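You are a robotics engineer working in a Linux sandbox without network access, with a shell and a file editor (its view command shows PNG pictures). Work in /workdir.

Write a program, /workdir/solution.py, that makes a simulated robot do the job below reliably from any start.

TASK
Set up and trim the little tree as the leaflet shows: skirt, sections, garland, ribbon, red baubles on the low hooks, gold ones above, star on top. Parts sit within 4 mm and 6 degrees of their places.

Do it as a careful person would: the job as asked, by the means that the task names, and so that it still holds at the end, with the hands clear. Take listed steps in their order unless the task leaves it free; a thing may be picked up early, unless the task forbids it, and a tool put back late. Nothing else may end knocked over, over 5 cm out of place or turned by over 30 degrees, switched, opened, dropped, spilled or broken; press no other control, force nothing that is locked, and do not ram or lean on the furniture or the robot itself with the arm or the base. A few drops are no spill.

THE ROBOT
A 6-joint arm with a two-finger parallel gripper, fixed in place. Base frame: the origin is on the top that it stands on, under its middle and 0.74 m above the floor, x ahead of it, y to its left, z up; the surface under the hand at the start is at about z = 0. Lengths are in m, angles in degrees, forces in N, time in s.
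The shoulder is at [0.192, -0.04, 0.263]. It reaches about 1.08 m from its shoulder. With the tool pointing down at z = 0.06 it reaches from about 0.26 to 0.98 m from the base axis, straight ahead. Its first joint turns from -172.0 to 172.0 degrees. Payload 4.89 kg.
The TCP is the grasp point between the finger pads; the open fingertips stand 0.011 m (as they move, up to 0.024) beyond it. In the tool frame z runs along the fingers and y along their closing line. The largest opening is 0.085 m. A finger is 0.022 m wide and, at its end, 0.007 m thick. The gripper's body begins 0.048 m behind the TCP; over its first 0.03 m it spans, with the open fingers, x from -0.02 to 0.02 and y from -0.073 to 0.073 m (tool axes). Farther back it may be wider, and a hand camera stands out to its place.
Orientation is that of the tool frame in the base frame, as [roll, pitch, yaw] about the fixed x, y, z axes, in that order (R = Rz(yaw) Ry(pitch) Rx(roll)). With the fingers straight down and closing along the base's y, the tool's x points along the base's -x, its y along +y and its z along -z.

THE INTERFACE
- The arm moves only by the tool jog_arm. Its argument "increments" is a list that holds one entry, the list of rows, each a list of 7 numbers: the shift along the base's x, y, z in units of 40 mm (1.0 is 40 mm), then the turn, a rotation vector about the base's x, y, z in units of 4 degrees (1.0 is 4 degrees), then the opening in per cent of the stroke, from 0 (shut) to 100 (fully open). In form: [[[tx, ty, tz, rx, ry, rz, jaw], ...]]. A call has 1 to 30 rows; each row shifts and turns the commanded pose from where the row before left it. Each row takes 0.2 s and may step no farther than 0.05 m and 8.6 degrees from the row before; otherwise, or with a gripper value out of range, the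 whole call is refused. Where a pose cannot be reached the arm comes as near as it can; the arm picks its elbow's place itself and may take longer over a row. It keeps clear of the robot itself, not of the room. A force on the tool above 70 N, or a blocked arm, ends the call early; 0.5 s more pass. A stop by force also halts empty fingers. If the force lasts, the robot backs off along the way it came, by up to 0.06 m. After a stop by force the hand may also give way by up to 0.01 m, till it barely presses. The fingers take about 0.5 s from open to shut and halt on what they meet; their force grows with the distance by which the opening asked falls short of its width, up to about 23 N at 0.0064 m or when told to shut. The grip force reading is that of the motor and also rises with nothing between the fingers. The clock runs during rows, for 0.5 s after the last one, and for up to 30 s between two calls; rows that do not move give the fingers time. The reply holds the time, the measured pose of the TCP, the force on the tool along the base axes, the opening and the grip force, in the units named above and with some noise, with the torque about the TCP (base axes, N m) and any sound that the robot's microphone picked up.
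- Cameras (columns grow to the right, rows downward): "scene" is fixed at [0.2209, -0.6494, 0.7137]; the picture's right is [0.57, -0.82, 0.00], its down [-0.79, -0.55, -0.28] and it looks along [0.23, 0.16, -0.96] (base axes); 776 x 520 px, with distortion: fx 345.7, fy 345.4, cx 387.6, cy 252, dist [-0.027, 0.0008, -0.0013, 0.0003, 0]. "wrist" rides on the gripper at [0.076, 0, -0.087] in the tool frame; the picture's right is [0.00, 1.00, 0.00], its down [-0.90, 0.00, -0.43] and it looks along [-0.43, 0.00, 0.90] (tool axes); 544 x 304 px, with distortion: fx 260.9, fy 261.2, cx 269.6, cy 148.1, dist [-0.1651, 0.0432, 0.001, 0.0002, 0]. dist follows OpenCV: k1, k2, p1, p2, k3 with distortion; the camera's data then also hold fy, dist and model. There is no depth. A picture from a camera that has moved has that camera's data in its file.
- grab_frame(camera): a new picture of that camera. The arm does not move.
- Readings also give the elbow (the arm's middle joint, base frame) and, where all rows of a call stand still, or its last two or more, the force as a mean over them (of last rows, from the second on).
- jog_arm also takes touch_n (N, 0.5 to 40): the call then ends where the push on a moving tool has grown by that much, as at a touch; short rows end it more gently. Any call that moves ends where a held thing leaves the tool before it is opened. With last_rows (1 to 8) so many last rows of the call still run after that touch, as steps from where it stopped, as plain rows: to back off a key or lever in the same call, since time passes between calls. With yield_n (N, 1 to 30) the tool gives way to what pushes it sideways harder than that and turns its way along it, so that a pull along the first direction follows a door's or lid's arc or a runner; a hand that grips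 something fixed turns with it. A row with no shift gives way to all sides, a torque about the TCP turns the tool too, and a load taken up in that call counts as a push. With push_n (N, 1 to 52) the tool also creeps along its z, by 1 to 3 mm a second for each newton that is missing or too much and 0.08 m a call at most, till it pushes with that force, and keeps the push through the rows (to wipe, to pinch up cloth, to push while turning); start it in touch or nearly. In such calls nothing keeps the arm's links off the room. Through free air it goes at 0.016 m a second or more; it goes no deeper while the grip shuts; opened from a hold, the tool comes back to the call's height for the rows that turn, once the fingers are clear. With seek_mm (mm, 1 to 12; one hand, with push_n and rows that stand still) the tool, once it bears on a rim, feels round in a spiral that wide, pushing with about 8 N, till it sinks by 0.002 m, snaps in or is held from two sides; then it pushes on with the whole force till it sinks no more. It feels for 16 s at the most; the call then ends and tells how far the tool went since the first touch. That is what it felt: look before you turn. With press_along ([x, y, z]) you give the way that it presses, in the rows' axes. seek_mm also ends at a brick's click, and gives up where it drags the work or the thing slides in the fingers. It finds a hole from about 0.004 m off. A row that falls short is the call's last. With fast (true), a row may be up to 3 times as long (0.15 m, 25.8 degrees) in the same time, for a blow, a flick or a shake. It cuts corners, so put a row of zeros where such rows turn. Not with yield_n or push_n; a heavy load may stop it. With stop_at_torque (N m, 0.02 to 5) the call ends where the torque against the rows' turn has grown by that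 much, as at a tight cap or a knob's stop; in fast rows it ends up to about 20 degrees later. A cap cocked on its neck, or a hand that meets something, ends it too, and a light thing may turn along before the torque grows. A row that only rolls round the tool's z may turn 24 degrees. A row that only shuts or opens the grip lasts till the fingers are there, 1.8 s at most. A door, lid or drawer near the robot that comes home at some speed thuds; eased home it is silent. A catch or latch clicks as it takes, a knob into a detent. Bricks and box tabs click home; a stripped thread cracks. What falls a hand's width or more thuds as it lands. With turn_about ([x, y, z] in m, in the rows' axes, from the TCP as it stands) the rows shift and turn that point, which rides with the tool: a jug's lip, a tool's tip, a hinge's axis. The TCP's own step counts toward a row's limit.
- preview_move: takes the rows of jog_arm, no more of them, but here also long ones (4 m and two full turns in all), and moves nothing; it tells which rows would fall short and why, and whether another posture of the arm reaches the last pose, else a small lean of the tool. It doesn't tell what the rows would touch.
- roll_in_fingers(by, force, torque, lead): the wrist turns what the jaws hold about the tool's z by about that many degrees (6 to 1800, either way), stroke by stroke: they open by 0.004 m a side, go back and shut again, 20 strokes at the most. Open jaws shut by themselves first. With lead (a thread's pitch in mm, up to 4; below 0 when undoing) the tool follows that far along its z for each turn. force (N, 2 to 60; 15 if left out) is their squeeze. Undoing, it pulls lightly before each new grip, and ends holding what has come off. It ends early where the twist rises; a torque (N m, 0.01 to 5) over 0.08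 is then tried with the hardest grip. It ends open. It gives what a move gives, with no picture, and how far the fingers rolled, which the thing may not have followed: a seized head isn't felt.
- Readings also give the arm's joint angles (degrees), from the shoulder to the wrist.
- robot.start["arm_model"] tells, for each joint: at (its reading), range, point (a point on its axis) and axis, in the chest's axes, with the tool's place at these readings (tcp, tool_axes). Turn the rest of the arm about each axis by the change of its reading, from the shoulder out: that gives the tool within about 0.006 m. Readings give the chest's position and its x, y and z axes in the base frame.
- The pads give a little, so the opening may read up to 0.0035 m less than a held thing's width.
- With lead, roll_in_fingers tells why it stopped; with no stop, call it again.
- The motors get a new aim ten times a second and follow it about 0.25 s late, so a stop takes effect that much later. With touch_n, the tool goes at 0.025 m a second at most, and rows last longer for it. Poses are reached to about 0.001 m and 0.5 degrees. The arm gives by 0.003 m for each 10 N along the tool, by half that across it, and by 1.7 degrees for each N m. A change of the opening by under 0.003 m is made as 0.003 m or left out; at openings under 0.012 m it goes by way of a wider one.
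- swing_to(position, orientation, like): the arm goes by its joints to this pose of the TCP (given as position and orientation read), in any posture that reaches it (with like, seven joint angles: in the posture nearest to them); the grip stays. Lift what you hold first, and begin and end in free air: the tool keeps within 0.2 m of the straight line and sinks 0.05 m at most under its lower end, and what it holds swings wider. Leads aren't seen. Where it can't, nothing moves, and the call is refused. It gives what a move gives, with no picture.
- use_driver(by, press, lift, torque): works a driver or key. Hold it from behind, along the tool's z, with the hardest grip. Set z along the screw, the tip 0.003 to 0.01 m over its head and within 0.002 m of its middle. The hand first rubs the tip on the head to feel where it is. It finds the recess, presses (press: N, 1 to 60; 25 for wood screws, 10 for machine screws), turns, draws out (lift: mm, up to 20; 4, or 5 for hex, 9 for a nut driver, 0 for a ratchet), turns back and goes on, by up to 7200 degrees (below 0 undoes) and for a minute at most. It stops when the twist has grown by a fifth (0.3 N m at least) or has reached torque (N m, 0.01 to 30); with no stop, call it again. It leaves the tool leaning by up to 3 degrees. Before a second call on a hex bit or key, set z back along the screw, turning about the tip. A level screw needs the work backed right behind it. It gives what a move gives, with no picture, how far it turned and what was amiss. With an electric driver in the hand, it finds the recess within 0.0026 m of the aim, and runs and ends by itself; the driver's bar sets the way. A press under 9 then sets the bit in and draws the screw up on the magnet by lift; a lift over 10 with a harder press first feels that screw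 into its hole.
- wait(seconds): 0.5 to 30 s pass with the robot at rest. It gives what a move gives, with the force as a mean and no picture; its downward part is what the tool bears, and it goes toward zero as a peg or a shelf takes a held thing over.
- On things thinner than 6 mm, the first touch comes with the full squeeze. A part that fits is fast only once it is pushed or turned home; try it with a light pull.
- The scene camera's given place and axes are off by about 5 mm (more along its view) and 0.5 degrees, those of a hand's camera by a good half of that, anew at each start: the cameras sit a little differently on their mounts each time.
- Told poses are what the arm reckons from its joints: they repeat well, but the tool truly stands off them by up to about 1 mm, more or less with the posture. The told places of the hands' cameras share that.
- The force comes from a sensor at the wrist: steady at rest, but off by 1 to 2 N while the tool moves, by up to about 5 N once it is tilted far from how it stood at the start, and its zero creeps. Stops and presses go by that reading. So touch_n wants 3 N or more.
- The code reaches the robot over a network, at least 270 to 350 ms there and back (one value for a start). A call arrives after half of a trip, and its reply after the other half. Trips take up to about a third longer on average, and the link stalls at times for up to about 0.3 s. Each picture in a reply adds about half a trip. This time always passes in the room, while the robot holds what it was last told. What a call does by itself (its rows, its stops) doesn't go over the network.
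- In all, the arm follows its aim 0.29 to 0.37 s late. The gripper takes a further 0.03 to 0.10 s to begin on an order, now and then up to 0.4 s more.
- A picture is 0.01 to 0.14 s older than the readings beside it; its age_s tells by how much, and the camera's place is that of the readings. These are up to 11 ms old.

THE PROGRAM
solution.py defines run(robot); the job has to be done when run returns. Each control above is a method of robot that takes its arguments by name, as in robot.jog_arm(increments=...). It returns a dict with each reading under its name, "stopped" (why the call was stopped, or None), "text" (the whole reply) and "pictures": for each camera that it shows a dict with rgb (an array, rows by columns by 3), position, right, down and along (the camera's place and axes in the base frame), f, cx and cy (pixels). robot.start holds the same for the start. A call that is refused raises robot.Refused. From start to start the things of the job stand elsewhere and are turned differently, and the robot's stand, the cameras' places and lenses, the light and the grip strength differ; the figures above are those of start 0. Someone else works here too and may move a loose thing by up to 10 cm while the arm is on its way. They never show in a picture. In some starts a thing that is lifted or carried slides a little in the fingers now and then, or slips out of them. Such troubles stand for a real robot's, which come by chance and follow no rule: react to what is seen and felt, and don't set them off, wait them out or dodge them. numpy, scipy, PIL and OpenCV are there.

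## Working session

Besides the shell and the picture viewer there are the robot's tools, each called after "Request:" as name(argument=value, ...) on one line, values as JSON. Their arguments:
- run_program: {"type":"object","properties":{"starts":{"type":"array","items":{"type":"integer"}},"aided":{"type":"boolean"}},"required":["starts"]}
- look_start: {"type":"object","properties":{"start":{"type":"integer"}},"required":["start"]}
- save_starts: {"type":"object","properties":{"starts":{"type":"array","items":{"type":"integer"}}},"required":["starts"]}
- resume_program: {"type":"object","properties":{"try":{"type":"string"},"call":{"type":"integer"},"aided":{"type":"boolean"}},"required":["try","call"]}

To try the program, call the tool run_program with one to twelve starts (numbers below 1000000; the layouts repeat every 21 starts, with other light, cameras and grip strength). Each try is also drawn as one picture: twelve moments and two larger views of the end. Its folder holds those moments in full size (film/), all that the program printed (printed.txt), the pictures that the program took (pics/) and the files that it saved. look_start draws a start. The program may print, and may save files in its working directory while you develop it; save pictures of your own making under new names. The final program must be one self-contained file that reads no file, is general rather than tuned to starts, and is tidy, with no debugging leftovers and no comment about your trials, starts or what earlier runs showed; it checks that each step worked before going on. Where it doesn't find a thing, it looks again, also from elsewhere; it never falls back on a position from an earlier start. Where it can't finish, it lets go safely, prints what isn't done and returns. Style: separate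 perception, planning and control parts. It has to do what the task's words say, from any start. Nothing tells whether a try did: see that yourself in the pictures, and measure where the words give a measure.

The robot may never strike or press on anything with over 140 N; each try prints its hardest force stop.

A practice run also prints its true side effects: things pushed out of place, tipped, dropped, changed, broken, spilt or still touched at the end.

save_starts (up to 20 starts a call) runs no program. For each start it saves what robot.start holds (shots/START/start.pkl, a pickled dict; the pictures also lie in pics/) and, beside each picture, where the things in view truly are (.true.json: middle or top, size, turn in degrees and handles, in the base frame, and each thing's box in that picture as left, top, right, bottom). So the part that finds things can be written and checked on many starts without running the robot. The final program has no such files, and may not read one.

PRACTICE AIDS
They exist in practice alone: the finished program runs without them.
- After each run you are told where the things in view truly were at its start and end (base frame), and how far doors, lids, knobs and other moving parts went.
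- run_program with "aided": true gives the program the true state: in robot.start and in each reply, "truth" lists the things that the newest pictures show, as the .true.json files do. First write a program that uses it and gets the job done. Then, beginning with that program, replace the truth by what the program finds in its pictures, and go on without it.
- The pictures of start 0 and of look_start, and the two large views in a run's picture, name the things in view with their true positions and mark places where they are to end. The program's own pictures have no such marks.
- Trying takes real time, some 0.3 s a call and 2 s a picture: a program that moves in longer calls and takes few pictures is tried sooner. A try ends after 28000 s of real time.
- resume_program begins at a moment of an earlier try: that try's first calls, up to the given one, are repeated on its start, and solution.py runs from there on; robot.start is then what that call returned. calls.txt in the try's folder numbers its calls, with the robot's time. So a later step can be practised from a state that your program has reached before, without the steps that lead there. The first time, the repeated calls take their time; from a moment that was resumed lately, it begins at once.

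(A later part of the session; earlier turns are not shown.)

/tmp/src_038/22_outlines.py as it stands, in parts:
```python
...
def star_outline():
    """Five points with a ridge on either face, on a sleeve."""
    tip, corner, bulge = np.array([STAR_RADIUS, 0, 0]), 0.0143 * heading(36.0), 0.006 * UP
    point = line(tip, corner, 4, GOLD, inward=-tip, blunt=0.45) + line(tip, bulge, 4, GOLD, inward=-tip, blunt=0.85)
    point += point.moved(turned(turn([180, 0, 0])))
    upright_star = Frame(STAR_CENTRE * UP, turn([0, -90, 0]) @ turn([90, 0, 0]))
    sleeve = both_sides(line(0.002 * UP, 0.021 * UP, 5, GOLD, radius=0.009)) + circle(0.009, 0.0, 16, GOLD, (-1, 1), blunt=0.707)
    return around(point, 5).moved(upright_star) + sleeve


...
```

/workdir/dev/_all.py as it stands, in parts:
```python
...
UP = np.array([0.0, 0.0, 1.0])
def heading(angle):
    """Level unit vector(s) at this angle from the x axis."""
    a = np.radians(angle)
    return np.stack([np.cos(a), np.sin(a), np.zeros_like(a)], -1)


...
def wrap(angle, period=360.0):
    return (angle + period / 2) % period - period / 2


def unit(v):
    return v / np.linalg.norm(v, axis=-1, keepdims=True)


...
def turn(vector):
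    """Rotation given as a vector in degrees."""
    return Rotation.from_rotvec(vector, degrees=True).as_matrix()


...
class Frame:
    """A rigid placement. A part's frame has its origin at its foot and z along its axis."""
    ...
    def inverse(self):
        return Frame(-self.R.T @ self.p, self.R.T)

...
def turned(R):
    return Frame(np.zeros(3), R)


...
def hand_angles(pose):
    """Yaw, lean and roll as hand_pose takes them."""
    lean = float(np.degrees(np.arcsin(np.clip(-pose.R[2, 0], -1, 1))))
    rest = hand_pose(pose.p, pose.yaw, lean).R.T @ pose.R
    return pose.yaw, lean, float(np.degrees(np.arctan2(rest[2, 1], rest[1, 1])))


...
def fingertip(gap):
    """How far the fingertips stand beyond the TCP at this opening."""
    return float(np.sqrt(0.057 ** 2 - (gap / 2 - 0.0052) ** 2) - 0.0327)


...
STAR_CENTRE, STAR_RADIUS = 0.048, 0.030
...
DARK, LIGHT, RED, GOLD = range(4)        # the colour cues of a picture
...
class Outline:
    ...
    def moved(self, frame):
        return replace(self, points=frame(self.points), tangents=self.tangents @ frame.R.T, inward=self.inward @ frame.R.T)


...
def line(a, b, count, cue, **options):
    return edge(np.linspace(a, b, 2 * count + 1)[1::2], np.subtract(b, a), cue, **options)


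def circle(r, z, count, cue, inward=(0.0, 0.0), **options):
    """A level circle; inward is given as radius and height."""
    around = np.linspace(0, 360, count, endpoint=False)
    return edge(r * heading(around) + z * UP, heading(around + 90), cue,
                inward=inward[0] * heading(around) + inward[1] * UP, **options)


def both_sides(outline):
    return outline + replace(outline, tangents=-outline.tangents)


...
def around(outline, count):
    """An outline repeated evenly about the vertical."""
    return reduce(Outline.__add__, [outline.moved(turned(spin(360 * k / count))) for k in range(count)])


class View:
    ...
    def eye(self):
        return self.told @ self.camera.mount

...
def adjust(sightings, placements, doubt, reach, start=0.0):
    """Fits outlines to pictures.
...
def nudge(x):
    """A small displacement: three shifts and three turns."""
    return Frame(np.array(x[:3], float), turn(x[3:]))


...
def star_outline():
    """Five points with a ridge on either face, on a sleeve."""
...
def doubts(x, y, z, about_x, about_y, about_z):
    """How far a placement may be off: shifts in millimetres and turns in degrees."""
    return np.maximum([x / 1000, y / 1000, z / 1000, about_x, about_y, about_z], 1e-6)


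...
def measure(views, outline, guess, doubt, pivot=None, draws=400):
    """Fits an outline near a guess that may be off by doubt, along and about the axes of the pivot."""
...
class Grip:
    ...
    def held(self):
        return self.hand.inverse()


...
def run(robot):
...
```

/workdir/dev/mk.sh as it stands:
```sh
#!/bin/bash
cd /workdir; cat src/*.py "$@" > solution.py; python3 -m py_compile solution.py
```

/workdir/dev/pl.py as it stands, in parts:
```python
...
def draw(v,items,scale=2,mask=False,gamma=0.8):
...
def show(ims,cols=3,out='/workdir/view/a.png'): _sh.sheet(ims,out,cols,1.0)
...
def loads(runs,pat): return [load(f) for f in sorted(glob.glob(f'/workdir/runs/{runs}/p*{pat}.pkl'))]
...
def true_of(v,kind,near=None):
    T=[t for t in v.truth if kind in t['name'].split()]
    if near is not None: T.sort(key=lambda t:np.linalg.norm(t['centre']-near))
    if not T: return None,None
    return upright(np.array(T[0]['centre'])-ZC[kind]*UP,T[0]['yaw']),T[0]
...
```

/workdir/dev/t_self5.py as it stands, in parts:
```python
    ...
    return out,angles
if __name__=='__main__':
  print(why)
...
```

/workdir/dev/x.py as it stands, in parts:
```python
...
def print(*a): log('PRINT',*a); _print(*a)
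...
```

View /workdir/view/a.png

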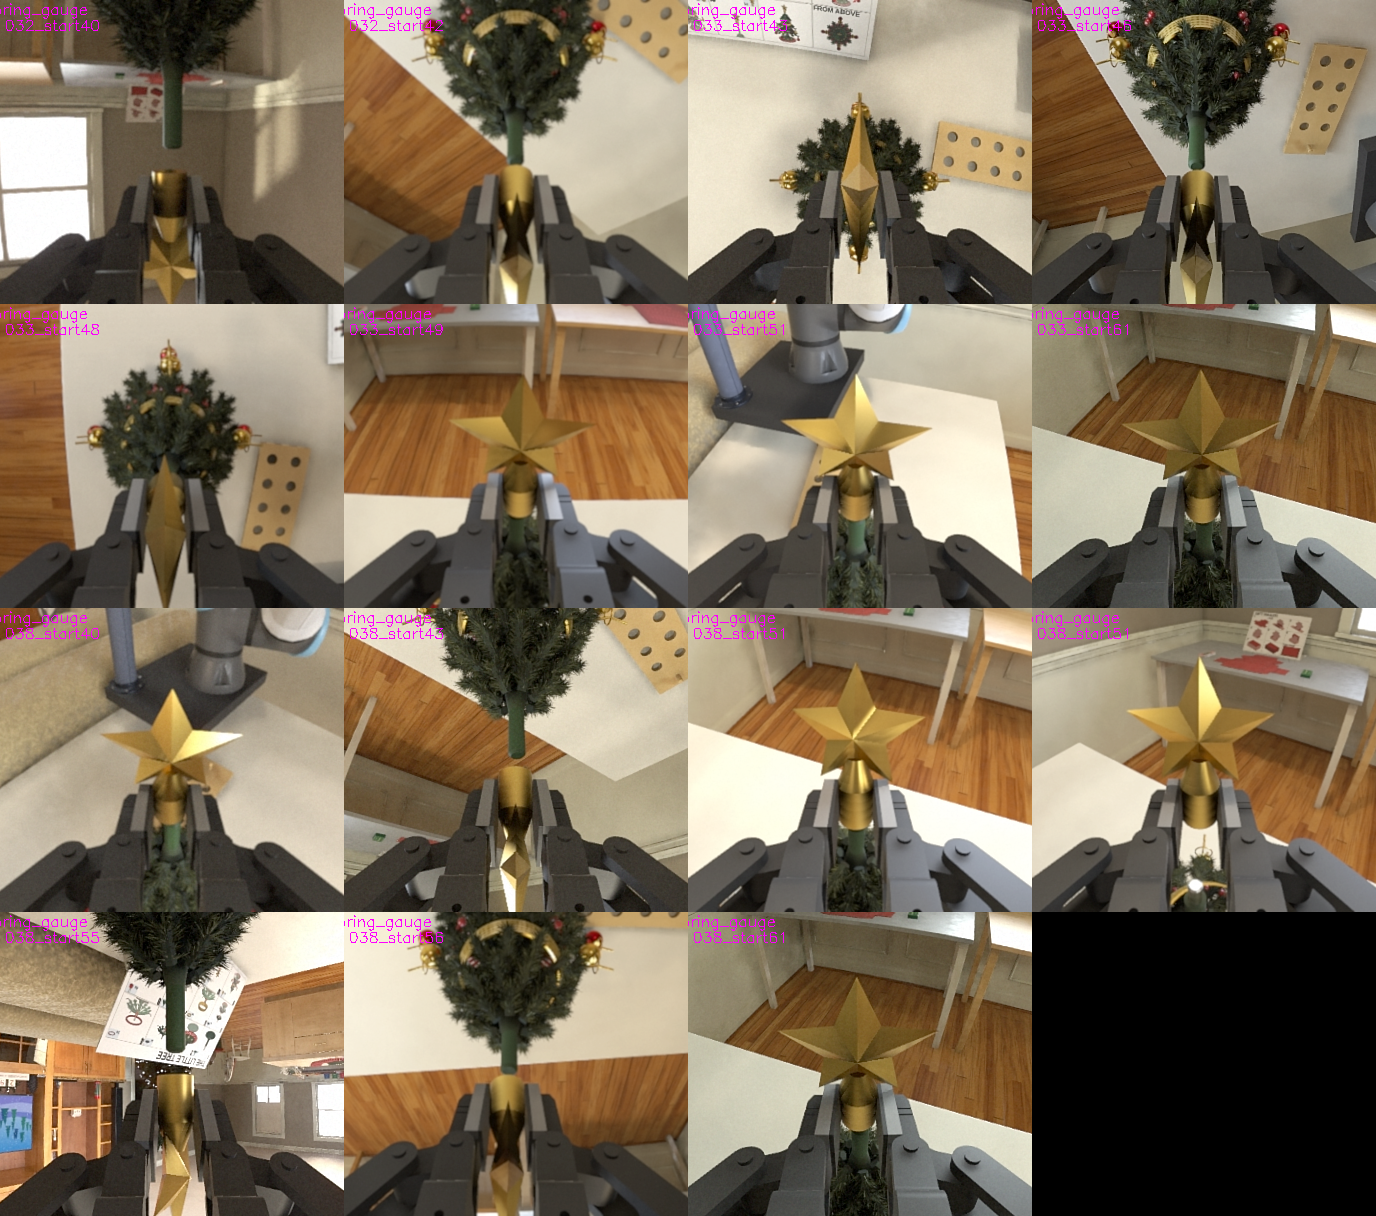

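```bash
cd /workdir && cat > /tmp/s2.py <<'EOF'
exec(open('/workdir/dev/pl.py').read())
ims=[]
for r,p in (('033_start51','309*'),('038_start43','111*'),('033_start43','135*'),('038_start55','131*'),('032_start40','163*'),('038_start51','102*')):
    v=loads(r,p)[0]
    im=draw(v,[(star_outline(),v.hand@v.held)],3)
    y0=120 if r!='038_start43' and r!='038_start55' and r!='032_start40' else 330
    ims.append(im[y0:y0+580,810-250:810+250])
show(ims,3)
EOF
python3 /tmp/s2.py
```

```text
(no output)
```

View /workdir/view/a.png

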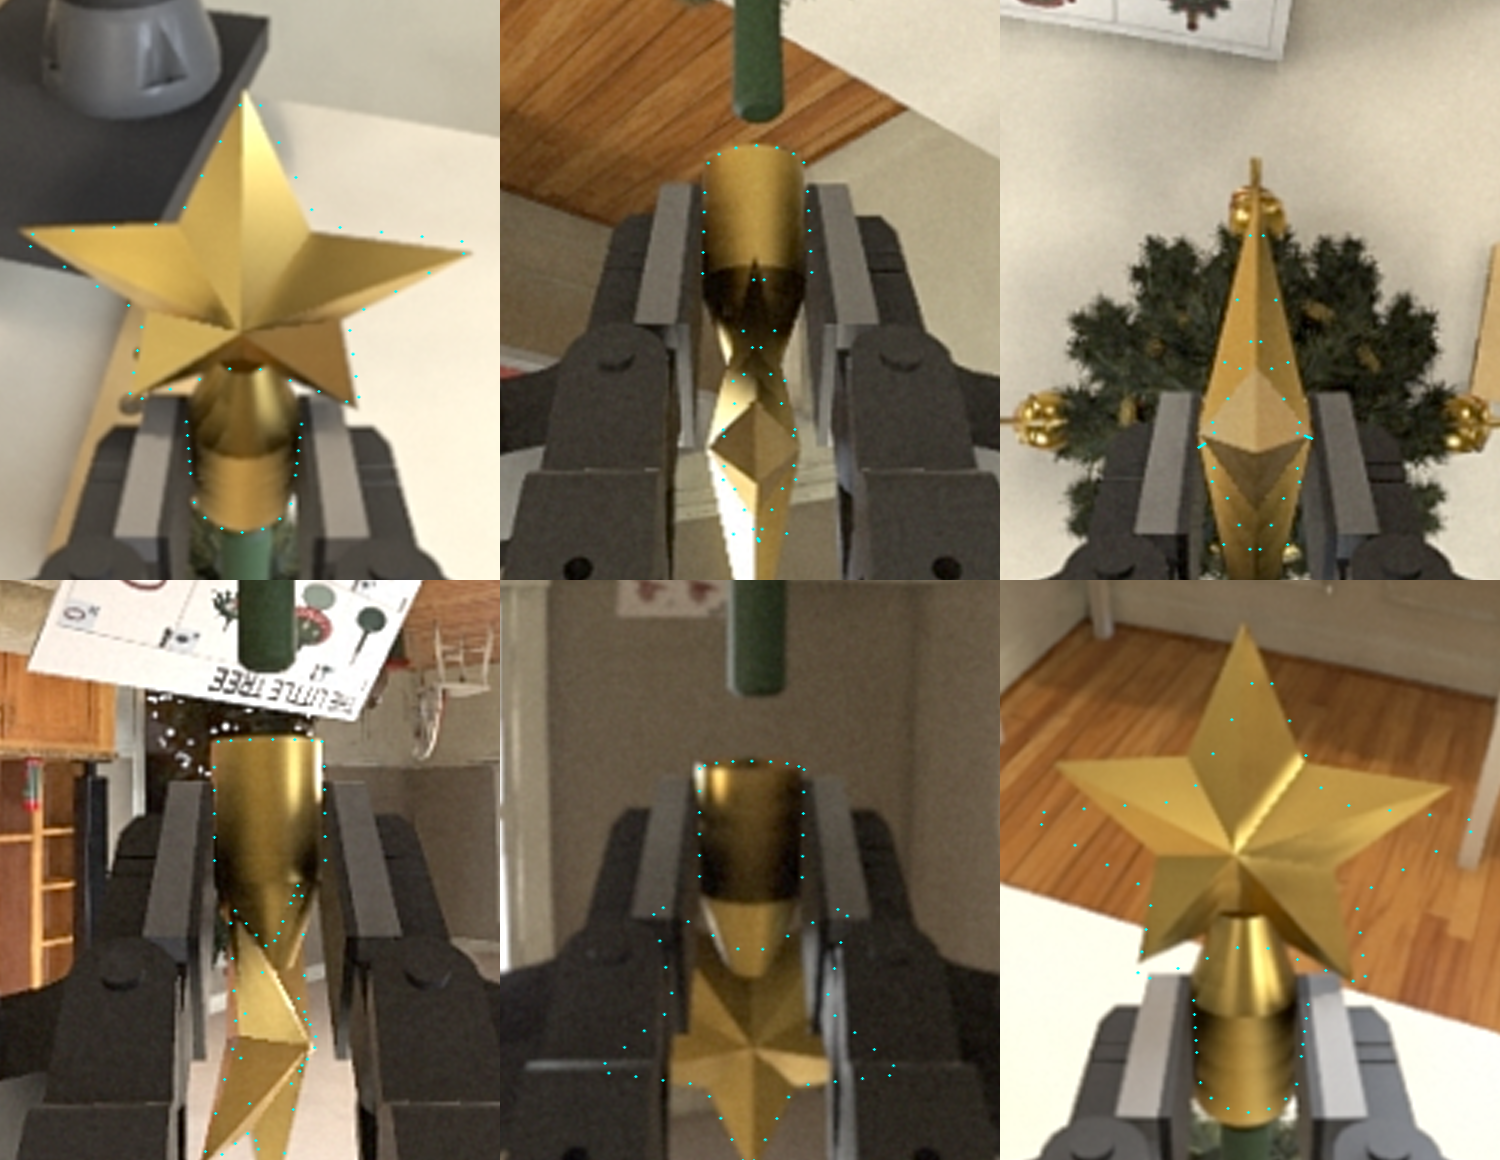

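```bash
cd /workdir && cat > dev/t_star.py <<'EOF'
exec(open('/workdir/dev/pl.py').read())
CORNER,BULGE=0.0143,0.006
def in_star(points):
    x,y,z=np.moveaxis(points,-1,0)
    across=np.hypot(x,z-STAR_CENTRE)[...,None]*heading(np.abs(wrap(np.degrees(np.arctan2(x,z-STAR_CENTRE)),72)))
    facet=np.linalg.solve([STAR_RADIUS*heading(0.0),CORNER*heading(36.0),BULGE*UP],np.ones(3))
    sleeve=np.interp(z,[0,0.021,0.036],[0.0087,0.0087,0.004],0,0)
    return (across@facet+np.abs(y)*facet[2]<0.97)|(np.hypot(x,y)<sleeve)
def star_facets(eye):
    tip,corner,bulge=STAR_RADIUS*heading(0.0),CORNER*heading(36.0),BULGE*UP
    point=line(tip,corner,4,LIGHT)+line(tip,bulge,5,LIGHT)+line(corner,bulge,2,LIGHT)+line(corner,-bulge,2,LIGHT)[:0]
    point+=point.moved(turned(turn([180,0,0])))
    point+=line(corner,-bulge,2,LIGHT)
    up=Frame(STAR_CENTRE*UP,turn([0,-90,0])@turn([90,0,0]))
    o=around(point,5).moved(up)+circle(0.009,0.0,24,LIGHT)+circle(0.009,0.021,24,LIGHT)
    o=both_sides(o)+star_outline()
    rays=o.points[:,None]+unit(eye-o.points)[:,None]*np.arange(0.001,0.06,0.001)[:,None]
    return o[~in_star(rays).any(1)|(o.radius>0)]
def held_fit(v,held,wider,about=3.0,rot=3):
    part,closing=v.hand@held,v.hand.R[:,1]
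    across=unit(np.cross(closing,part.R[:,2]))
    pivot=Frame(v.hand([0,0,fingertip(v.gap)-0.005]),np.column_stack([across,closing,np.cross(across,closing)]))
    o=star_facets(part.inverse()(v.eye.p))
    fix=measure([v],o,part,doubts(1.5,0.5,1.5,0.7,rot,about)*[wider,1,wider,1,wider,1],pivot,int(400*wider**2))
    return fix,o,pivot
def rep(f,t): return '%4.1f/%3d e%s y%4.1f t%4.1f/%d'%(f.hits,f.sought,np.round(1000*(f.frame(0.039*UP)-t['centre'])).astype(int),wrap(f.frame.yaw-t['yaw'],180),f.frame.tilt,t['tilt'])
if __name__=='__main__':
  V=[v for v in loads('0[23]*','star_*gauge') if v.carried=='star']
  ims=[]
  for v in V:
    t=true_of(v,'star')[1]
    if t is None or 'bring' not in v.name and 'fetch' not in v.name: continue
    a,o,_=held_fit(v,v.held,1); b,_,_=held_fit(v,v.held,3,rot=4)
    print(v.run,v.name[:4],np.round(hand_angles(v.held.inverse())[:2]).astype(int),rep(a,t),'|',rep(b,t))
    if v.run in('033_start51','038_start43','033_start43','038_start55','032_start40','038_start51'):
        im=draw(v,[(o,b.frame)],3); y0=120 if hand_angles(v.held.inverse())[1]<0 else 330
        ims.append(im[y0:y0+580,810-250:810+250])
  show(ims[:6],3)
EOF
time python3 dev/t_star.py
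```

```text
023_start24 p092 [  0 -45] 15.9/151 e[0 0 1] y-0.2 t 0.4/0 | 26.3/162 e[ 6  3 -7] y-2.1 t19.1/0
023_start25 p092 [-168   15] 33.4/162 e[0 0 1] y-0.1 t 0.8/0 | 31.0/156 e[ 0 -3  2] y 0.3 t 0.5/0
023_start28 p091 [ 90 -68] 36.6/176 e[-3 -1  1] y 0.6 t 0.2/0 | 36.3/176 e[-2 -1  0] y 0.7 t 0.4/0
023_start28 p092 [ 91 -70] 22.6/177 e[ 9 -2 -1] y 6.0 t 1.1/17 | 59.0/203 e[-1  0 -1] y-0.6 t17.9/17
023_start29 p097 [-20  56] 48.4/196 e[ 1  0 -1] y-0.2 t 0.9/1 | 48.6/196 e[ 1  0 -1] y-0.2 t 0.9/1
023_start31 p091 [ 12 -30] 24.7/121 e[ 0 -1 -1] y 0.1 t 0.7/1 | 24.6/120 e[ 0 -1  1] y 0.5 t 0.8/1
023_start32 p096 [  0 -14] 29.5/134 e[ 1 -1  1] y-0.7 t 0.8/1 | 31.3/120 e[1 1 5] y-0.1 t 1.2/1
023_start33 p099 [-20  56] 48.9/194 e[ 1 -1  0] y-0.3 t 0.9/1 | 49.3/194 e[0 0 0] y-0.5 t 0.9/1
023_start36 p094 [ 13 -61] 21.5/164 e[1 0 1] y-0.3 t 4.0/4 | 24.1/160 e[-2 -1  4] y-0.7 t 2.9/4
024_start19 p128 [-12 -66] 36.7/164 e[ 1 -2  0] y-0.5 t 2.2/1 | 38.8/164 e[ 1 -2  0] y-0.8 t 2.0/1
024_start22 p102 [  0 -30] 21.9/119 e[1 1 0] y 0.8 t 1.5/1 | 20.8/119 e[1 1 0] y 1.0 t 1.6/1
024_start27 p301 [  0 -15] 32.1/152 e[-3 -1  1] y 0.1 t 2.9/0 | 31.1/141 e[ 1 -1  5] y-0.5 t 0.5/0
024_start28 p101 [ 90 -69] 38.3/176 e[-1 -1 -1] y 0.1 t 0.8/1 | 40.6/176 e[ 1 -1 -3] y 0.1 t 0.9/1
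025_start19 p125 [  0 -47] 22.2/150 e[1 3 0] y 2.8 t 3.8/1 | 25.2/152 e[ 0  4 -3] y 2.0 t 6.0/1
025_start26 p109 [  0 -30] 23.2/116 e[0 0 0] y-0.9 t 1.6/0 | 24.4/106 e[-1  0  4] y-0.9 t 0.6/0
025_start27 p120 [  0 -15] 26.2/146 e[-1 -1  1] y-0.5 t 0.3/0 | 30.0/145 e[ 0 -1  6] y-0.5 t 0.8/0
025_start7 p148 [ 93 -67] 24.6/182 e[-1  1  0] y 0.3 t 1.1/1 | 27.2/184 e[ 1  0 -3] y 0.1 t 2.1/1
029_start38 p145 [86 81] 39.3/139 e[-1  0  1] y-4.7 t 0.6/1 | 39.3/139 e[0 0 0] y-4.4 t 1.1/1
032_start40 p163 [90 69] 28.3/137 e[0 0 0] y 0.3 t 0.4/2 | 30.8/141 e[4 1 2] y 0.2 t 2.8/2
032_start42 p158 [-180   15] 24.0/147 e[ 0 -1 -1] y 0.4 t 0.8/1 | 24.7/143 e[-1 -2  1] y 0.7 t 0.2/1
033_start43 p135 [  0 -32] 23.0/120 e[0 0 1] y-0.5 t 0.2/1 | 27.1/116 e[-2 -1  4] y-0.4 t 2.9/1
033_start46 p104 [180  15] 29.4/138 e[-2 -1  0] y 1.2 t 1.5/1 | 27.0/138 e[-3 -4  2] y 0.2 t 3.4/1
033_start48 p125 [  0 -15] 24.4/136 e[-1 -1 -1] y 0.8 t 2.0/0 | 31.0/144 e[-2  4 -5] y-1.1 t 8.6/0
033_start49 p104 [ 91 -67] 25.1/190 e[-2 -2  0] y 1.1 t 0.6/1 | 27.4/187 e[ 0 -2 -1] y 0.2 t 1.4/1
033_start51 p309 [ 92 -68] 53.9/184 e[ 0  1 -2] y 0.1 t 0.7/1 | 53.4/184 e[ 0  2 -3] y 0.2 t 1.1/1
033_start61 p385 [ 90 -68] 37.1/189 e[ 1  0 -1] y 0.4 t 1.0/1 | 37.5/189 e[ 2  1 -2] y 0.0 t 1.7/1
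038_start40 p115 [ 90 -67] 34.8/185 e[ 1 -1 -1] y 0.2 t 0.2/1 | 38.6/189 e[ 0  0 -3] y 0.2 t 0.8/1
038_start43 p111 [180  30] 28.0/159 e[-2 -2  0] y 0.8 t 1.1/1 | 28.1/159 e[-1  0  0] y 1.8 t 1.0/1
038_start51 p102 [ 93 -68] 16.1/176 e[-9 -4  3] y 7.2 t 2.5/19 | 31.4/194 e[ 0  0 -1] y 3.1 t18.5/19
038_start51 p202 [-88 -80] 59.2/217 e[ 1  1 -1] y-0.6 t 0.8/1 | 59.8/217 e[0 0 0] y-0.4 t 1.0/1
038_start55 p131 [-20  58] 47.2/199 e[-2 -3 -1] y-0.5 t 1.9/2 | 48.0/199 e[-2 -3 -1] y-0.5 t 1.8/2
038_start56 p132 [180  15] 20.9/141 e[-1  0  0] y 2.0 t 0.6/0 | 24.9/141 e[-3  0  3] y 0.8 t 1.9/0
038_start61 p109 [ 91 -68] 32.0/181 e[-1  0  1] y 0.2 t 1.2/1 | 31.9/181 e[-1  0  0] y 0.2 t 1.2/1
real	0m11.924s
user	0m11.075s
sys	0m1.040s
```

View /workdir/view/a.png

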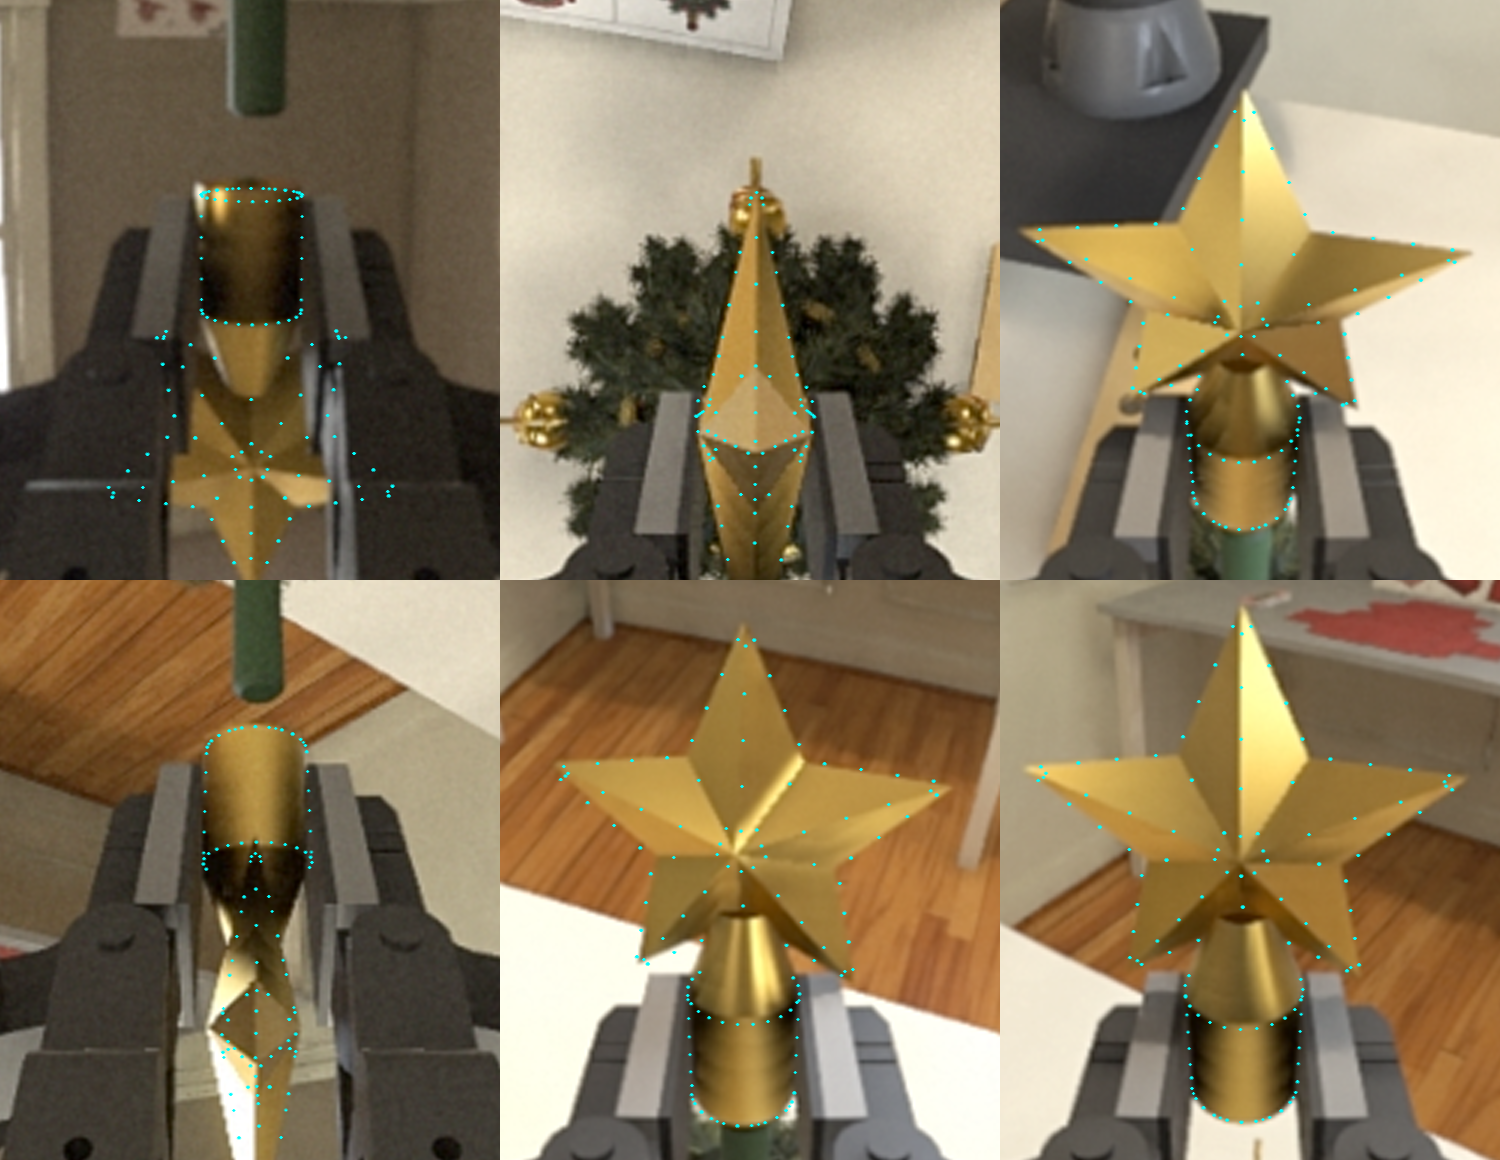

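```bash
cd /workdir && cat > /tmp/s3.py <<'EOF'
__name__='x'
exec(open('/workdir/dev/t_star.py').read())
V=[v for v in loads('0[23]*','star_*gauge') if v.carried=='star' and true_of(v,'star')[1] and true_of(v,'star')[1]['tilt']<3]
print(len(V))
def facets(g):
    R,C,B,Z,S,H=g
    tip,corner,bulge=R*heading(0.0),C*heading(36.0),B*UP
    point=line(tip,corner,4,LIGHT)+line(tip,bulge,5,LIGHT)+line(corner,bulge,2,LIGHT)
    point+=point.moved(turned(turn([180,0,0])))
    point+=line(corner,-bulge,2,LIGHT)
    up=Frame(Z*UP,turn([0,-90,0])@turn([90,0,0]))
    return both_sides(around(point,5).moved(up)+circle(S,0.0,24,LIGHT)+circle(S,H,24,LIGHT))
g=np.array([0.030,0.0143,0.006,0.048,0.009,0.021])
vis=[]
for v in V:
    o=facets(g); eye=(v.hand@v.held).inverse()(v.eye.p)
    rays=o.points[:,None]+unit(eye-o.points)[:,None]*np.arange(0.001,0.06,0.001)[:,None]
    vis.append(~in_star(rays).any(1))
def total(g):
    o=facets(g); s=0
    for v,m in zip(V,vis):
        part,closing=v.hand@v.held,v.hand.R[:,1]
        across=unit(np.cross(closing,part.R[:,2]))
        pivot=Frame(v.hand([0,0,fingertip(v.gap)-0.005]),np.column_stack([across,closing,np.cross(across,closing)]))
        local=pivot.inverse()@part
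        x,c=adjust([(v,o[m])],lambda x:[v.eye.inverse()@pivot@nudge(x)@local],doubts(1,0.5,1,0.7,1,2),4)
        s+=c[0,0]
    return s
best=total(g); print(best)
for it in range(2):
  for k,st in enumerate([0.0007,0.0005,0.0004,0.0006,0.0003,0.0006]):
    for sgn in (1,-1):
        while True:
            h=g.copy(); h[k]+=sgn*st/(1+it); s=total(h)
            if s>best: g,best=h,s
            else: break
    print(np.round(g*1000,2),round(best))
EOF
time python3 /tmp/s3.py
```

```text
64
1424.695565700531
[28.6 14.3  6.  48.   9.  21. ] 1425
[28.6 14.3  6.  48.   9.  21. ] 1425
[28.6 14.3  6.8 48.   9.  21. ] 1592
[28.6 14.3  6.8 47.4  9.  21. ] 1616
[28.6 14.3  6.8 47.4  8.7 21. ] 1633
[28.6 14.3  6.8 47.4  8.7 21.6] 1647
[29.3 14.3  6.8 47.4  8.7 21.6] 1681
[29.3  14.05  6.8  47.4   8.7  21.6 ] 1683
[29.3  14.05  7.   47.4   8.7  21.6 ] 1701
[29.3  14.05  7.   47.4   8.7  21.6 ] 1701
[29.3  14.05  7.   47.4   8.55 21.6 ] 1701
[29.3  14.05  7.   47.4   8.55 21.9 ] 1710
real	0m17.460s
user	0m17.446s
sys	0m0.172s
```

```bash
cd /workdir && sed -i 's/CORNER,BULGE=0.0143,0.006/CORNER,BULGE=0.0143,0.007/; s/circle(0.009,0.0,24,LIGHT)+circle(0.009,0.021,24,LIGHT)/circle(0.0087,0.0,24,LIGHT)+circle(0.0087,0.022,24,LIGHT)/; s/\[0,0.021,0.036\],\[0.0087,0.0087,0.004\]/[0,0.022,0.036],[0.0085,0.0085,0.004]/' dev/t_star.py && sed -i 's/0.0143 \* heading(36.0), 0.006 \* UP/0.0143 * heading(36.0), 0.007 * UP/' src/22_outlines.py && dev/mk.sh && python3 dev/t_star.py | cut -c5-
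```

```text
start24 p092 [  0 -45] 21.0/128 e[0 0 0] y-0.5 t 0.8/0 | 21.2/128 e[0 0 1] y-0.4 t 0.9/0
start25 p092 [-168   15] 38.5/150 e[ 0 -1  1] y-0.2 t 0.8/0 | 37.6/146 e[ 0 -2  1] y-0.1 t 0.6/0
start28 p091 [ 90 -68] 42.0/178 e[-2 -1  0] y 0.6 t 1.0/0 | 42.7/178 e[-1 -1 -1] y 0.5 t 1.5/0
start28 p092 [ 91 -70] 21.5/177 e[10 -3 -2] y 3.1 t 2.3/17 | 64.2/202 e[ 0  0 -1] y-0.6 t18.3/17
start29 p097 [-20  56] 45.7/175 e[1 0 0] y 0.4 t 1.1/1 | 46.8/188 e[ 4  0 -1] y-1.6 t 5.5/1
start31 p091 [ 12 -30] 26.6/107 e[ 0 -1 -1] y 0.0 t 0.8/1 | 25.5/107 e[ 0 -1  0] y 0.1 t 0.8/1
start32 p096 [  0 -14] 32.9/114 e[ 0 -1  1] y-0.1 t 0.7/1 | 31.8/112 e[ 0 -1  2] y-0.1 t 0.6/1
start33 p099 [-20  56] 43.3/182 e[ 1 -1  0] y-0.2 t 1.0/1 | 43.8/185 e[ 1 -1  0] y-0.3 t 1.2/1
start36 p094 [ 13 -61] 25.2/158 e[1 0 0] y 0.3 t 4.4/4 | 25.1/160 e[0 0 1] y 0.4 t 4.4/4
start19 p128 [-12 -66] 41.0/151 e[ 2 -1 -1] y-0.4 t 1.2/1 | 40.8/152 e[ 2  0 -2] y-0.7 t 1.1/1
start22 p102 [  0 -30] 22.7/106 e[1 1 0] y 0.2 t 1.7/1 | 23.0/106 e[2 3 0] y 0.1 t 4.2/1
start27 p301 [  0 -15] 32.3/129 e[-1 -1  0] y-0.3 t 0.7/0 | 32.6/129 e[-1 -1  0] y-0.3 t 0.7/0
start28 p101 [ 90 -69] 45.1/178 e[-1 -1 -2] y-0.2 t 0.7/1 | 44.6/178 e[ 0 -1 -3] y-0.1 t 1.1/1
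start19 p125 [  0 -47] 18.5/139 e[1 1 0] y 3.5 t 1.4/1 | 23.5/142 e[ 1  1 -6] y 1.9 t14.2/1
start26 p109 [  0 -30] 23.8/ 96 e[ 0  0 -1] y-0.1 t 1.2/0 | 23.4/ 94 e[1 0 3] y-0.6 t 1.7/0
start27 p120 [  0 -15] 33.0/138 e[-1 -1  0] y-0.3 t 0.6/0 | 32.7/138 e[-1 -1  0] y-0.4 t 0.6/0
start7 p148 [ 93 -67] 29.8/182 e[-1  1 -1] y 0.2 t 1.3/1 | 29.9/181 e[ 0  1 -2] y 0.3 t 1.9/1
start38 p145 [86 81] 48.5/140 e[-1  0  1] y-2.3 t 0.7/1 | 48.5/140 e[-1  0  1] y-2.2 t 0.8/1
start40 p163 [90 69] 35.0/145 e[0 0 0] y 0.1 t 2.1/2 | 34.4/143 e[0 0 0] y-0.1 t 2.1/2
start42 p158 [-180   15] 31.9/148 e[ 0 -1 -1] y-0.4 t 1.5/1 | 30.9/148 e[ 0 -1 -1] y-0.3 t 1.6/1
start43 p135 [  0 -32] 22.3/ 98 e[ 0 -1  1] y-0.4 t 0.2/1 | 27.4/134 e[-4 -1 -5] y-1.1 t23.8/1
start46 p104 [180  15] 36.8/140 e[-2  0 -1] y 0.2 t 0.0/1 | 36.8/140 e[-1  0 -1] y 0.3 t 0.2/1
start48 p125 [  0 -15] 23.6/120 e[-2 -2  0] y-0.5 t 0.7/0 | 22.5/119 e[-1 -3  2] y-1.2 t 0.4/0
start49 p104 [ 91 -67] 32.4/186 e[-1 -2  0] y 0.5 t 1.2/1 | 33.4/183 e[ 0 -2 -2] y 0.3 t 2.2/1
start51 p309 [ 92 -68] 53.7/182 e[ 0  1 -2] y 0.1 t 1.1/1 | 54.3/184 e[ 0  1 -2] y 0.1 t 1.4/1
start61 p385 [ 90 -68] 39.7/185 e[ 0  0 -1] y 0.3 t 1.3/1 | 39.6/182 e[ 1  0 -1] y 0.4 t 1.5/1
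start40 p115 [ 90 -67] 40.5/185 e[ 1 -1 -1] y 0.2 t 0.3/1 | 43.4/185 e[ 0  0 -2] y 0.3 t 0.6/1
start43 p111 [180  30] 36.2/159 e[-1 -1  0] y-0.2 t 0.5/1 | 37.6/161 e[-1 -1  0] y-0.3 t 0.5/1
start51 p102 [ 93 -68] 24.3/188 e[-6 -2  3] y11.7 t 9.9/19 | 34.4/190 e[-1  0 -1] y 2.6 t19.0/19
start51 p202 [-88 -80] 60.8/211 e[ 0  1 -1] y-0.7 t 0.9/1 | 61.6/211 e[0 0 0] y-0.5 t 0.7/1
start55 p131 [-20  58] 46.9/186 e[-2 -2  0] y-2.1 t 1.3/2 | 47.9/200 e[-3 -4 -1] y-1.7 t 1.4/2
start56 p132 [180  15] 29.8/145 e[ 0 -1  0] y 1.0 t 0.4/0 | 29.3/145 e[ 1 -1 -1] y 1.0 t 0.8/0
start61 p109 [ 91 -68] 41.8/181 e[0 1 0] y 0.4 t 1.1/1 | 42.0/181 e[0 1 0] y 0.4 t 1.2/1
```

```bash
cd /workdir && cat > /tmp/s4.py <<'EOF'
__name__='x'
exec(open('/workdir/dev/t_star.py').read())
V=[v for v in loads('0[23]*','star_*gauge') if v.carried=='star' and true_of(v,'star')[1] and ('bring' in v.name or 'fetch' in v.name)]
def fit(v,held,doubt,draws):
    part,closing=v.hand@held,v.hand.R[:,1]
    across=unit(np.cross(closing,part.R[:,2]))
    pivot=Frame(v.hand([0,0,fingertip(v.gap)-0.005]),np.column_stack([across,closing,np.cross(across,closing)]))
    f=measure([v],star_facets(part.inverse()(v.eye.p)),part,doubt,pivot,draws)
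    return replace(f,frame=v.hand.inverse()@f.frame),pivot
NEAR=doubts(1.5,0.5,1.5,0.7,3,1.5); FAR=doubts(3,0.5,4.5,0.7,12,1.5)
def both(v,held):
    a,_=fit(v,held,NEAR,400); b,_=fit(v,held,FAR,3600); b,_=fit(v,b.frame,NEAR*0.6,100)
    return a,b
def err(f,ref): d=ref.inverse()@f.frame; return np.linalg.norm(d.p[:2])*1000,d.tilt
sc=lambda f:f.hits/(f.sought+20)
for v in V:
    t=true_of(v,'star')[1]
    a,b=both(v,v.held); ref=(b if t['tilt']>10 else a).frame
    s='%s %s r%.2f(%2.0f)'%(v.run[:11].ljust(11),str(np.round(hand_angles(v.held.inverse())[:2]).astype(int)).ljust(11),sc(b)/sc(a),err(b,a.frame)[1])
    _,pivot=fit(v,ref,NEAR,10); pivot=v.hand.inverse()@pivot
    for x in ([0,0,0,0,18,0],[0,0,0,0,-18,0],[0,0,0,0,9,0],[0,0,0.006,0,0,0]):
        h=pivot@nudge(np.array(x))@pivot.inverse()@ref
        a,b=both(v,h); s+=' | r%.2f n%.0f/%2.0f f%.0f/%2.0f'%(sc(b)/sc(a),*err(a,ref),*err(b,ref))
    print(s)
EOF
time python3 /tmp/s4.py
```

```text
023_start24 [  0 -45]   r1.01( 0) | r1.33 n5/19 f1/ 1 | r1.74 n5/16 f5/ 4 | r0.97 n3/ 4 f0/ 0 | r1.31 n1/ 1 f0/ 0
023_start25 [-168   15] r1.03( 0) | r1.24 n4/14 f1/ 5 | r1.81 n3/19 f1/ 0 | r1.31 n2/ 7 f1/ 0 | r0.99 n1/ 1 f1/ 0
023_start28 [ 90 -68]   r1.01( 0) | r2.88 n1/14 f0/ 0 | r1.82 n1/ 8 f0/ 0 | r1.05 n0/ 0 f0/ 0 | r1.06 n1/ 1 f0/ 0
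023_start28 [ 91 -70]   r2.55(20) | r0.99 n0/ 1 f0/ 0 | r1.08 n1/ 3 f0/ 0 | r1.01 n0/ 0 f0/ 0 | r0.92 n1/ 1 f0/ 0
023_start29 [-20  56]   r0.98( 0) | r1.07 n5/ 9 f5/ 7 | r1.13 n2/11 f0/ 0 | r1.08 n4/ 8 f6/ 8 | r1.01 n1/ 3 f0/ 1
023_start31 [ 12 -30]   r0.99( 0) | r3.30 n1/15 f1/ 0 | r1.38 n5/17 f5/ 8 | r1.20 n1/ 1 f1/ 0 | r1.02 n0/ 1 f0/ 0
023_start32 [  0 -14]   r0.98( 0) | r2.21 n2/17 f0/ 0 | r2.27 n4/19 f0/ 0 | r1.26 n0/ 5 f1/ 0 | r0.97 n1/ 1 f0/ 0
023_start33 [-20  56]   r1.00( 0) | r1.03 n3/ 8 f3/ 8 | r1.18 n4/10 f0/ 0 | r1.02 n3/ 8 f2/ 4 | r1.02 n0/ 0 f1/ 0
023_start36 [ 13 -61]   r1.10( 0) | r3.17 n6/17 f1/ 0 | r1.65 n2/15 f1/ 0 | r1.96 n0/ 6 f1/ 0 | r1.06 n2/ 1 f1/ 0
024_start19 [-12 -66]   r1.04( 0) | r2.09 n6/17 f0/ 0 | r1.68 n6/15 f0/ 0 | r1.04 n0/ 0 f0/ 0 | r1.10 n1/ 1 f0/ 0
024_start22 [  0 -30]   r0.99( 3) | r1.96 n7/17 f5/ 4 | r1.18 n6/18 f5/17 | r1.58 n4/ 9 f4/ 3 | r1.09 n1/ 0 f2/ 1
024_start27 [  0 -15]   r1.01( 0) | r2.09 n2/14 f1/ 0 | r1.60 n2/19 f3/ 2 | r1.01 n3/ 6 f0/ 9 | r1.12 n1/ 0 f0/ 0
024_start28 [ 90 -69]   r0.99( 1) | r2.04 n1/19 f0/ 1 | r2.38 n1/10 f0/ 1 | r1.02 n0/ 0 f0/ 1 | r1.04 n1/ 1 f0/ 0
025_start19 [  0 -47]   r1.12( 2) | r0.95 n5/23 f4/ 2 | r1.11 n7/20 f5/11 | r0.66 n2/ 4 f1/ 0 | r1.18 n2/ 1 f2/ 1
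025_start26 [  0 -30]   r0.55(11) | r2.07 n6/14 f2/ 2 | r1.10 n6/18 f15/28 | r1.89 n4/12 f2/ 1 | r1.04 n0/ 0 f1/ 1
025_start27 [  0 -15]   r0.94( 0) | r2.28 n5/19 f1/ 0 | r2.02 n4/18 f1/ 1 | r1.37 n1/ 4 f0/ 0 | r1.07 n1/ 1 f0/ 0
025_start7  [ 93 -67]   r1.00( 1) | r1.79 n1/19 f1/ 1 | r1.90 n1/12 f1/ 1 | r1.03 n0/ 0 f1/ 1 | r1.17 n1/ 2 f1/ 1
029_start38 [86 81]     r1.00( 0) | r1.55 n4/20 f0/ 0 | r1.74 n2/13 f0/ 0 | r0.98 n0/ 0 f1/ 0 | r1.47 n0/ 7 f0/ 0
032_start40 [90 69]     r1.01( 0) | r2.39 n3/10 f0/ 0 | r1.41 n4/14 f1/ 0 | r1.02 n1/ 1 f0/ 0 | r0.99 n1/ 0 f0/ 0
032_start42 [-180   15] r1.00( 0) | r1.07 n3/14 f3/10 | r1.64 n1/15 f0/ 0 | r1.01 n3/10 f2/ 9 | r0.73 n2/ 1 f3/ 9
033_start43 [  0 -32]   r0.77(21) | r1.43 n8/16 f11/12 | r1.14 n6/17 f17/34 | r1.57 n5/12 f11/12 | r1.06 n1/ 0 f2/ 1
033_start46 [180  15]   r1.00( 0) | r1.07 n2/14 f1/13 | r0.95 n1/14 f1/15 | r0.99 n0/ 1 f0/ 0 | r1.02 n1/ 1 f0/ 0
033_start48 [  0 -15]   r0.88( 7) | r1.71 n1/13 f1/ 0 | r2.32 n3/18 f1/ 0 | r1.30 n0/ 4 f1/ 0 | r0.99 n1/ 0 f1/ 0
033_start49 [ 91 -67]   r0.98( 1) | r2.96 n1/15 f1/ 1 | r2.09 n2/13 f1/ 1 | r0.98 n0/ 0 f1/ 1 | r1.21 n2/ 2 f1/ 1
033_start51 [ 92 -68]   r0.98( 0) | r2.57 n3/10 f0/ 0 | r0.99 n0/ 1 f0/ 1 | r0.99 n0/ 0 f0/ 0 | r0.98 n0/ 1 f0/ 0
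033_start61 [ 90 -68]   r1.02( 0) | r2.11 n7/18 f0/ 0 | r1.12 n0/ 2 f0/ 0 | r1.03 n0/ 0 f0/ 0 | r1.05 n1/ 1 f0/ 0
038_start40 [ 90 -67]   r1.05( 1) | r3.57 n1/14 f0/ 0 | r2.68 n1/14 f0/ 1 | r1.05 n0/ 0 f0/ 1 | r1.16 n1/ 2 f0/ 0
038_start43 [180  30]   r1.01( 0) | r1.26 n4/13 f0/ 0 | r1.13 n3/12 f2/11 | r0.98 n0/ 1 f0/ 0 | r2.01 n0/ 2 f0/ 0
038_start51 [ 93 -68]   r1.54(16) | r1.31 n4/13 f1/ 2 | r1.08 n3/14 f0/ 1 | r0.99 n0/ 2 f0/ 0 | r0.98 n1/ 1 f0/ 0
038_start51 [-88 -80]   r1.01( 0) | r2.89 n2/17 f0/ 1 | r1.09 n0/ 2 f0/ 0 | r1.00 n0/ 1 f0/ 1 | r1.00 n1/ 2 f0/ 1
038_start55 [-20  58]   r0.99( 1) | r1.09 n2/ 8 f1/ 4 | r1.05 n5/12 f4/ 6 | r0.94 n2/ 6 f0/ 3 | r1.91 n0/ 2 f0/ 1
038_start56 [180  15]   r0.98( 0) | r1.78 n2/12 f1/ 1 | r1.44 n2/16 f0/ 0 | r1.20 n1/ 5 f1/ 0 | r1.06 n2/ 1 f0/ 0
038_start61 [ 91 -68]   r0.99( 0) | r2.48 n1/13 f0/ 0 | r3.48 n2/17 f0/ 0 | r1.03 n0/ 0 f0/ 0 | r1.21 n1/ 1 f0/ 0
real	1m5.059s
user	1m2.555s
sys	0m2.695s
```

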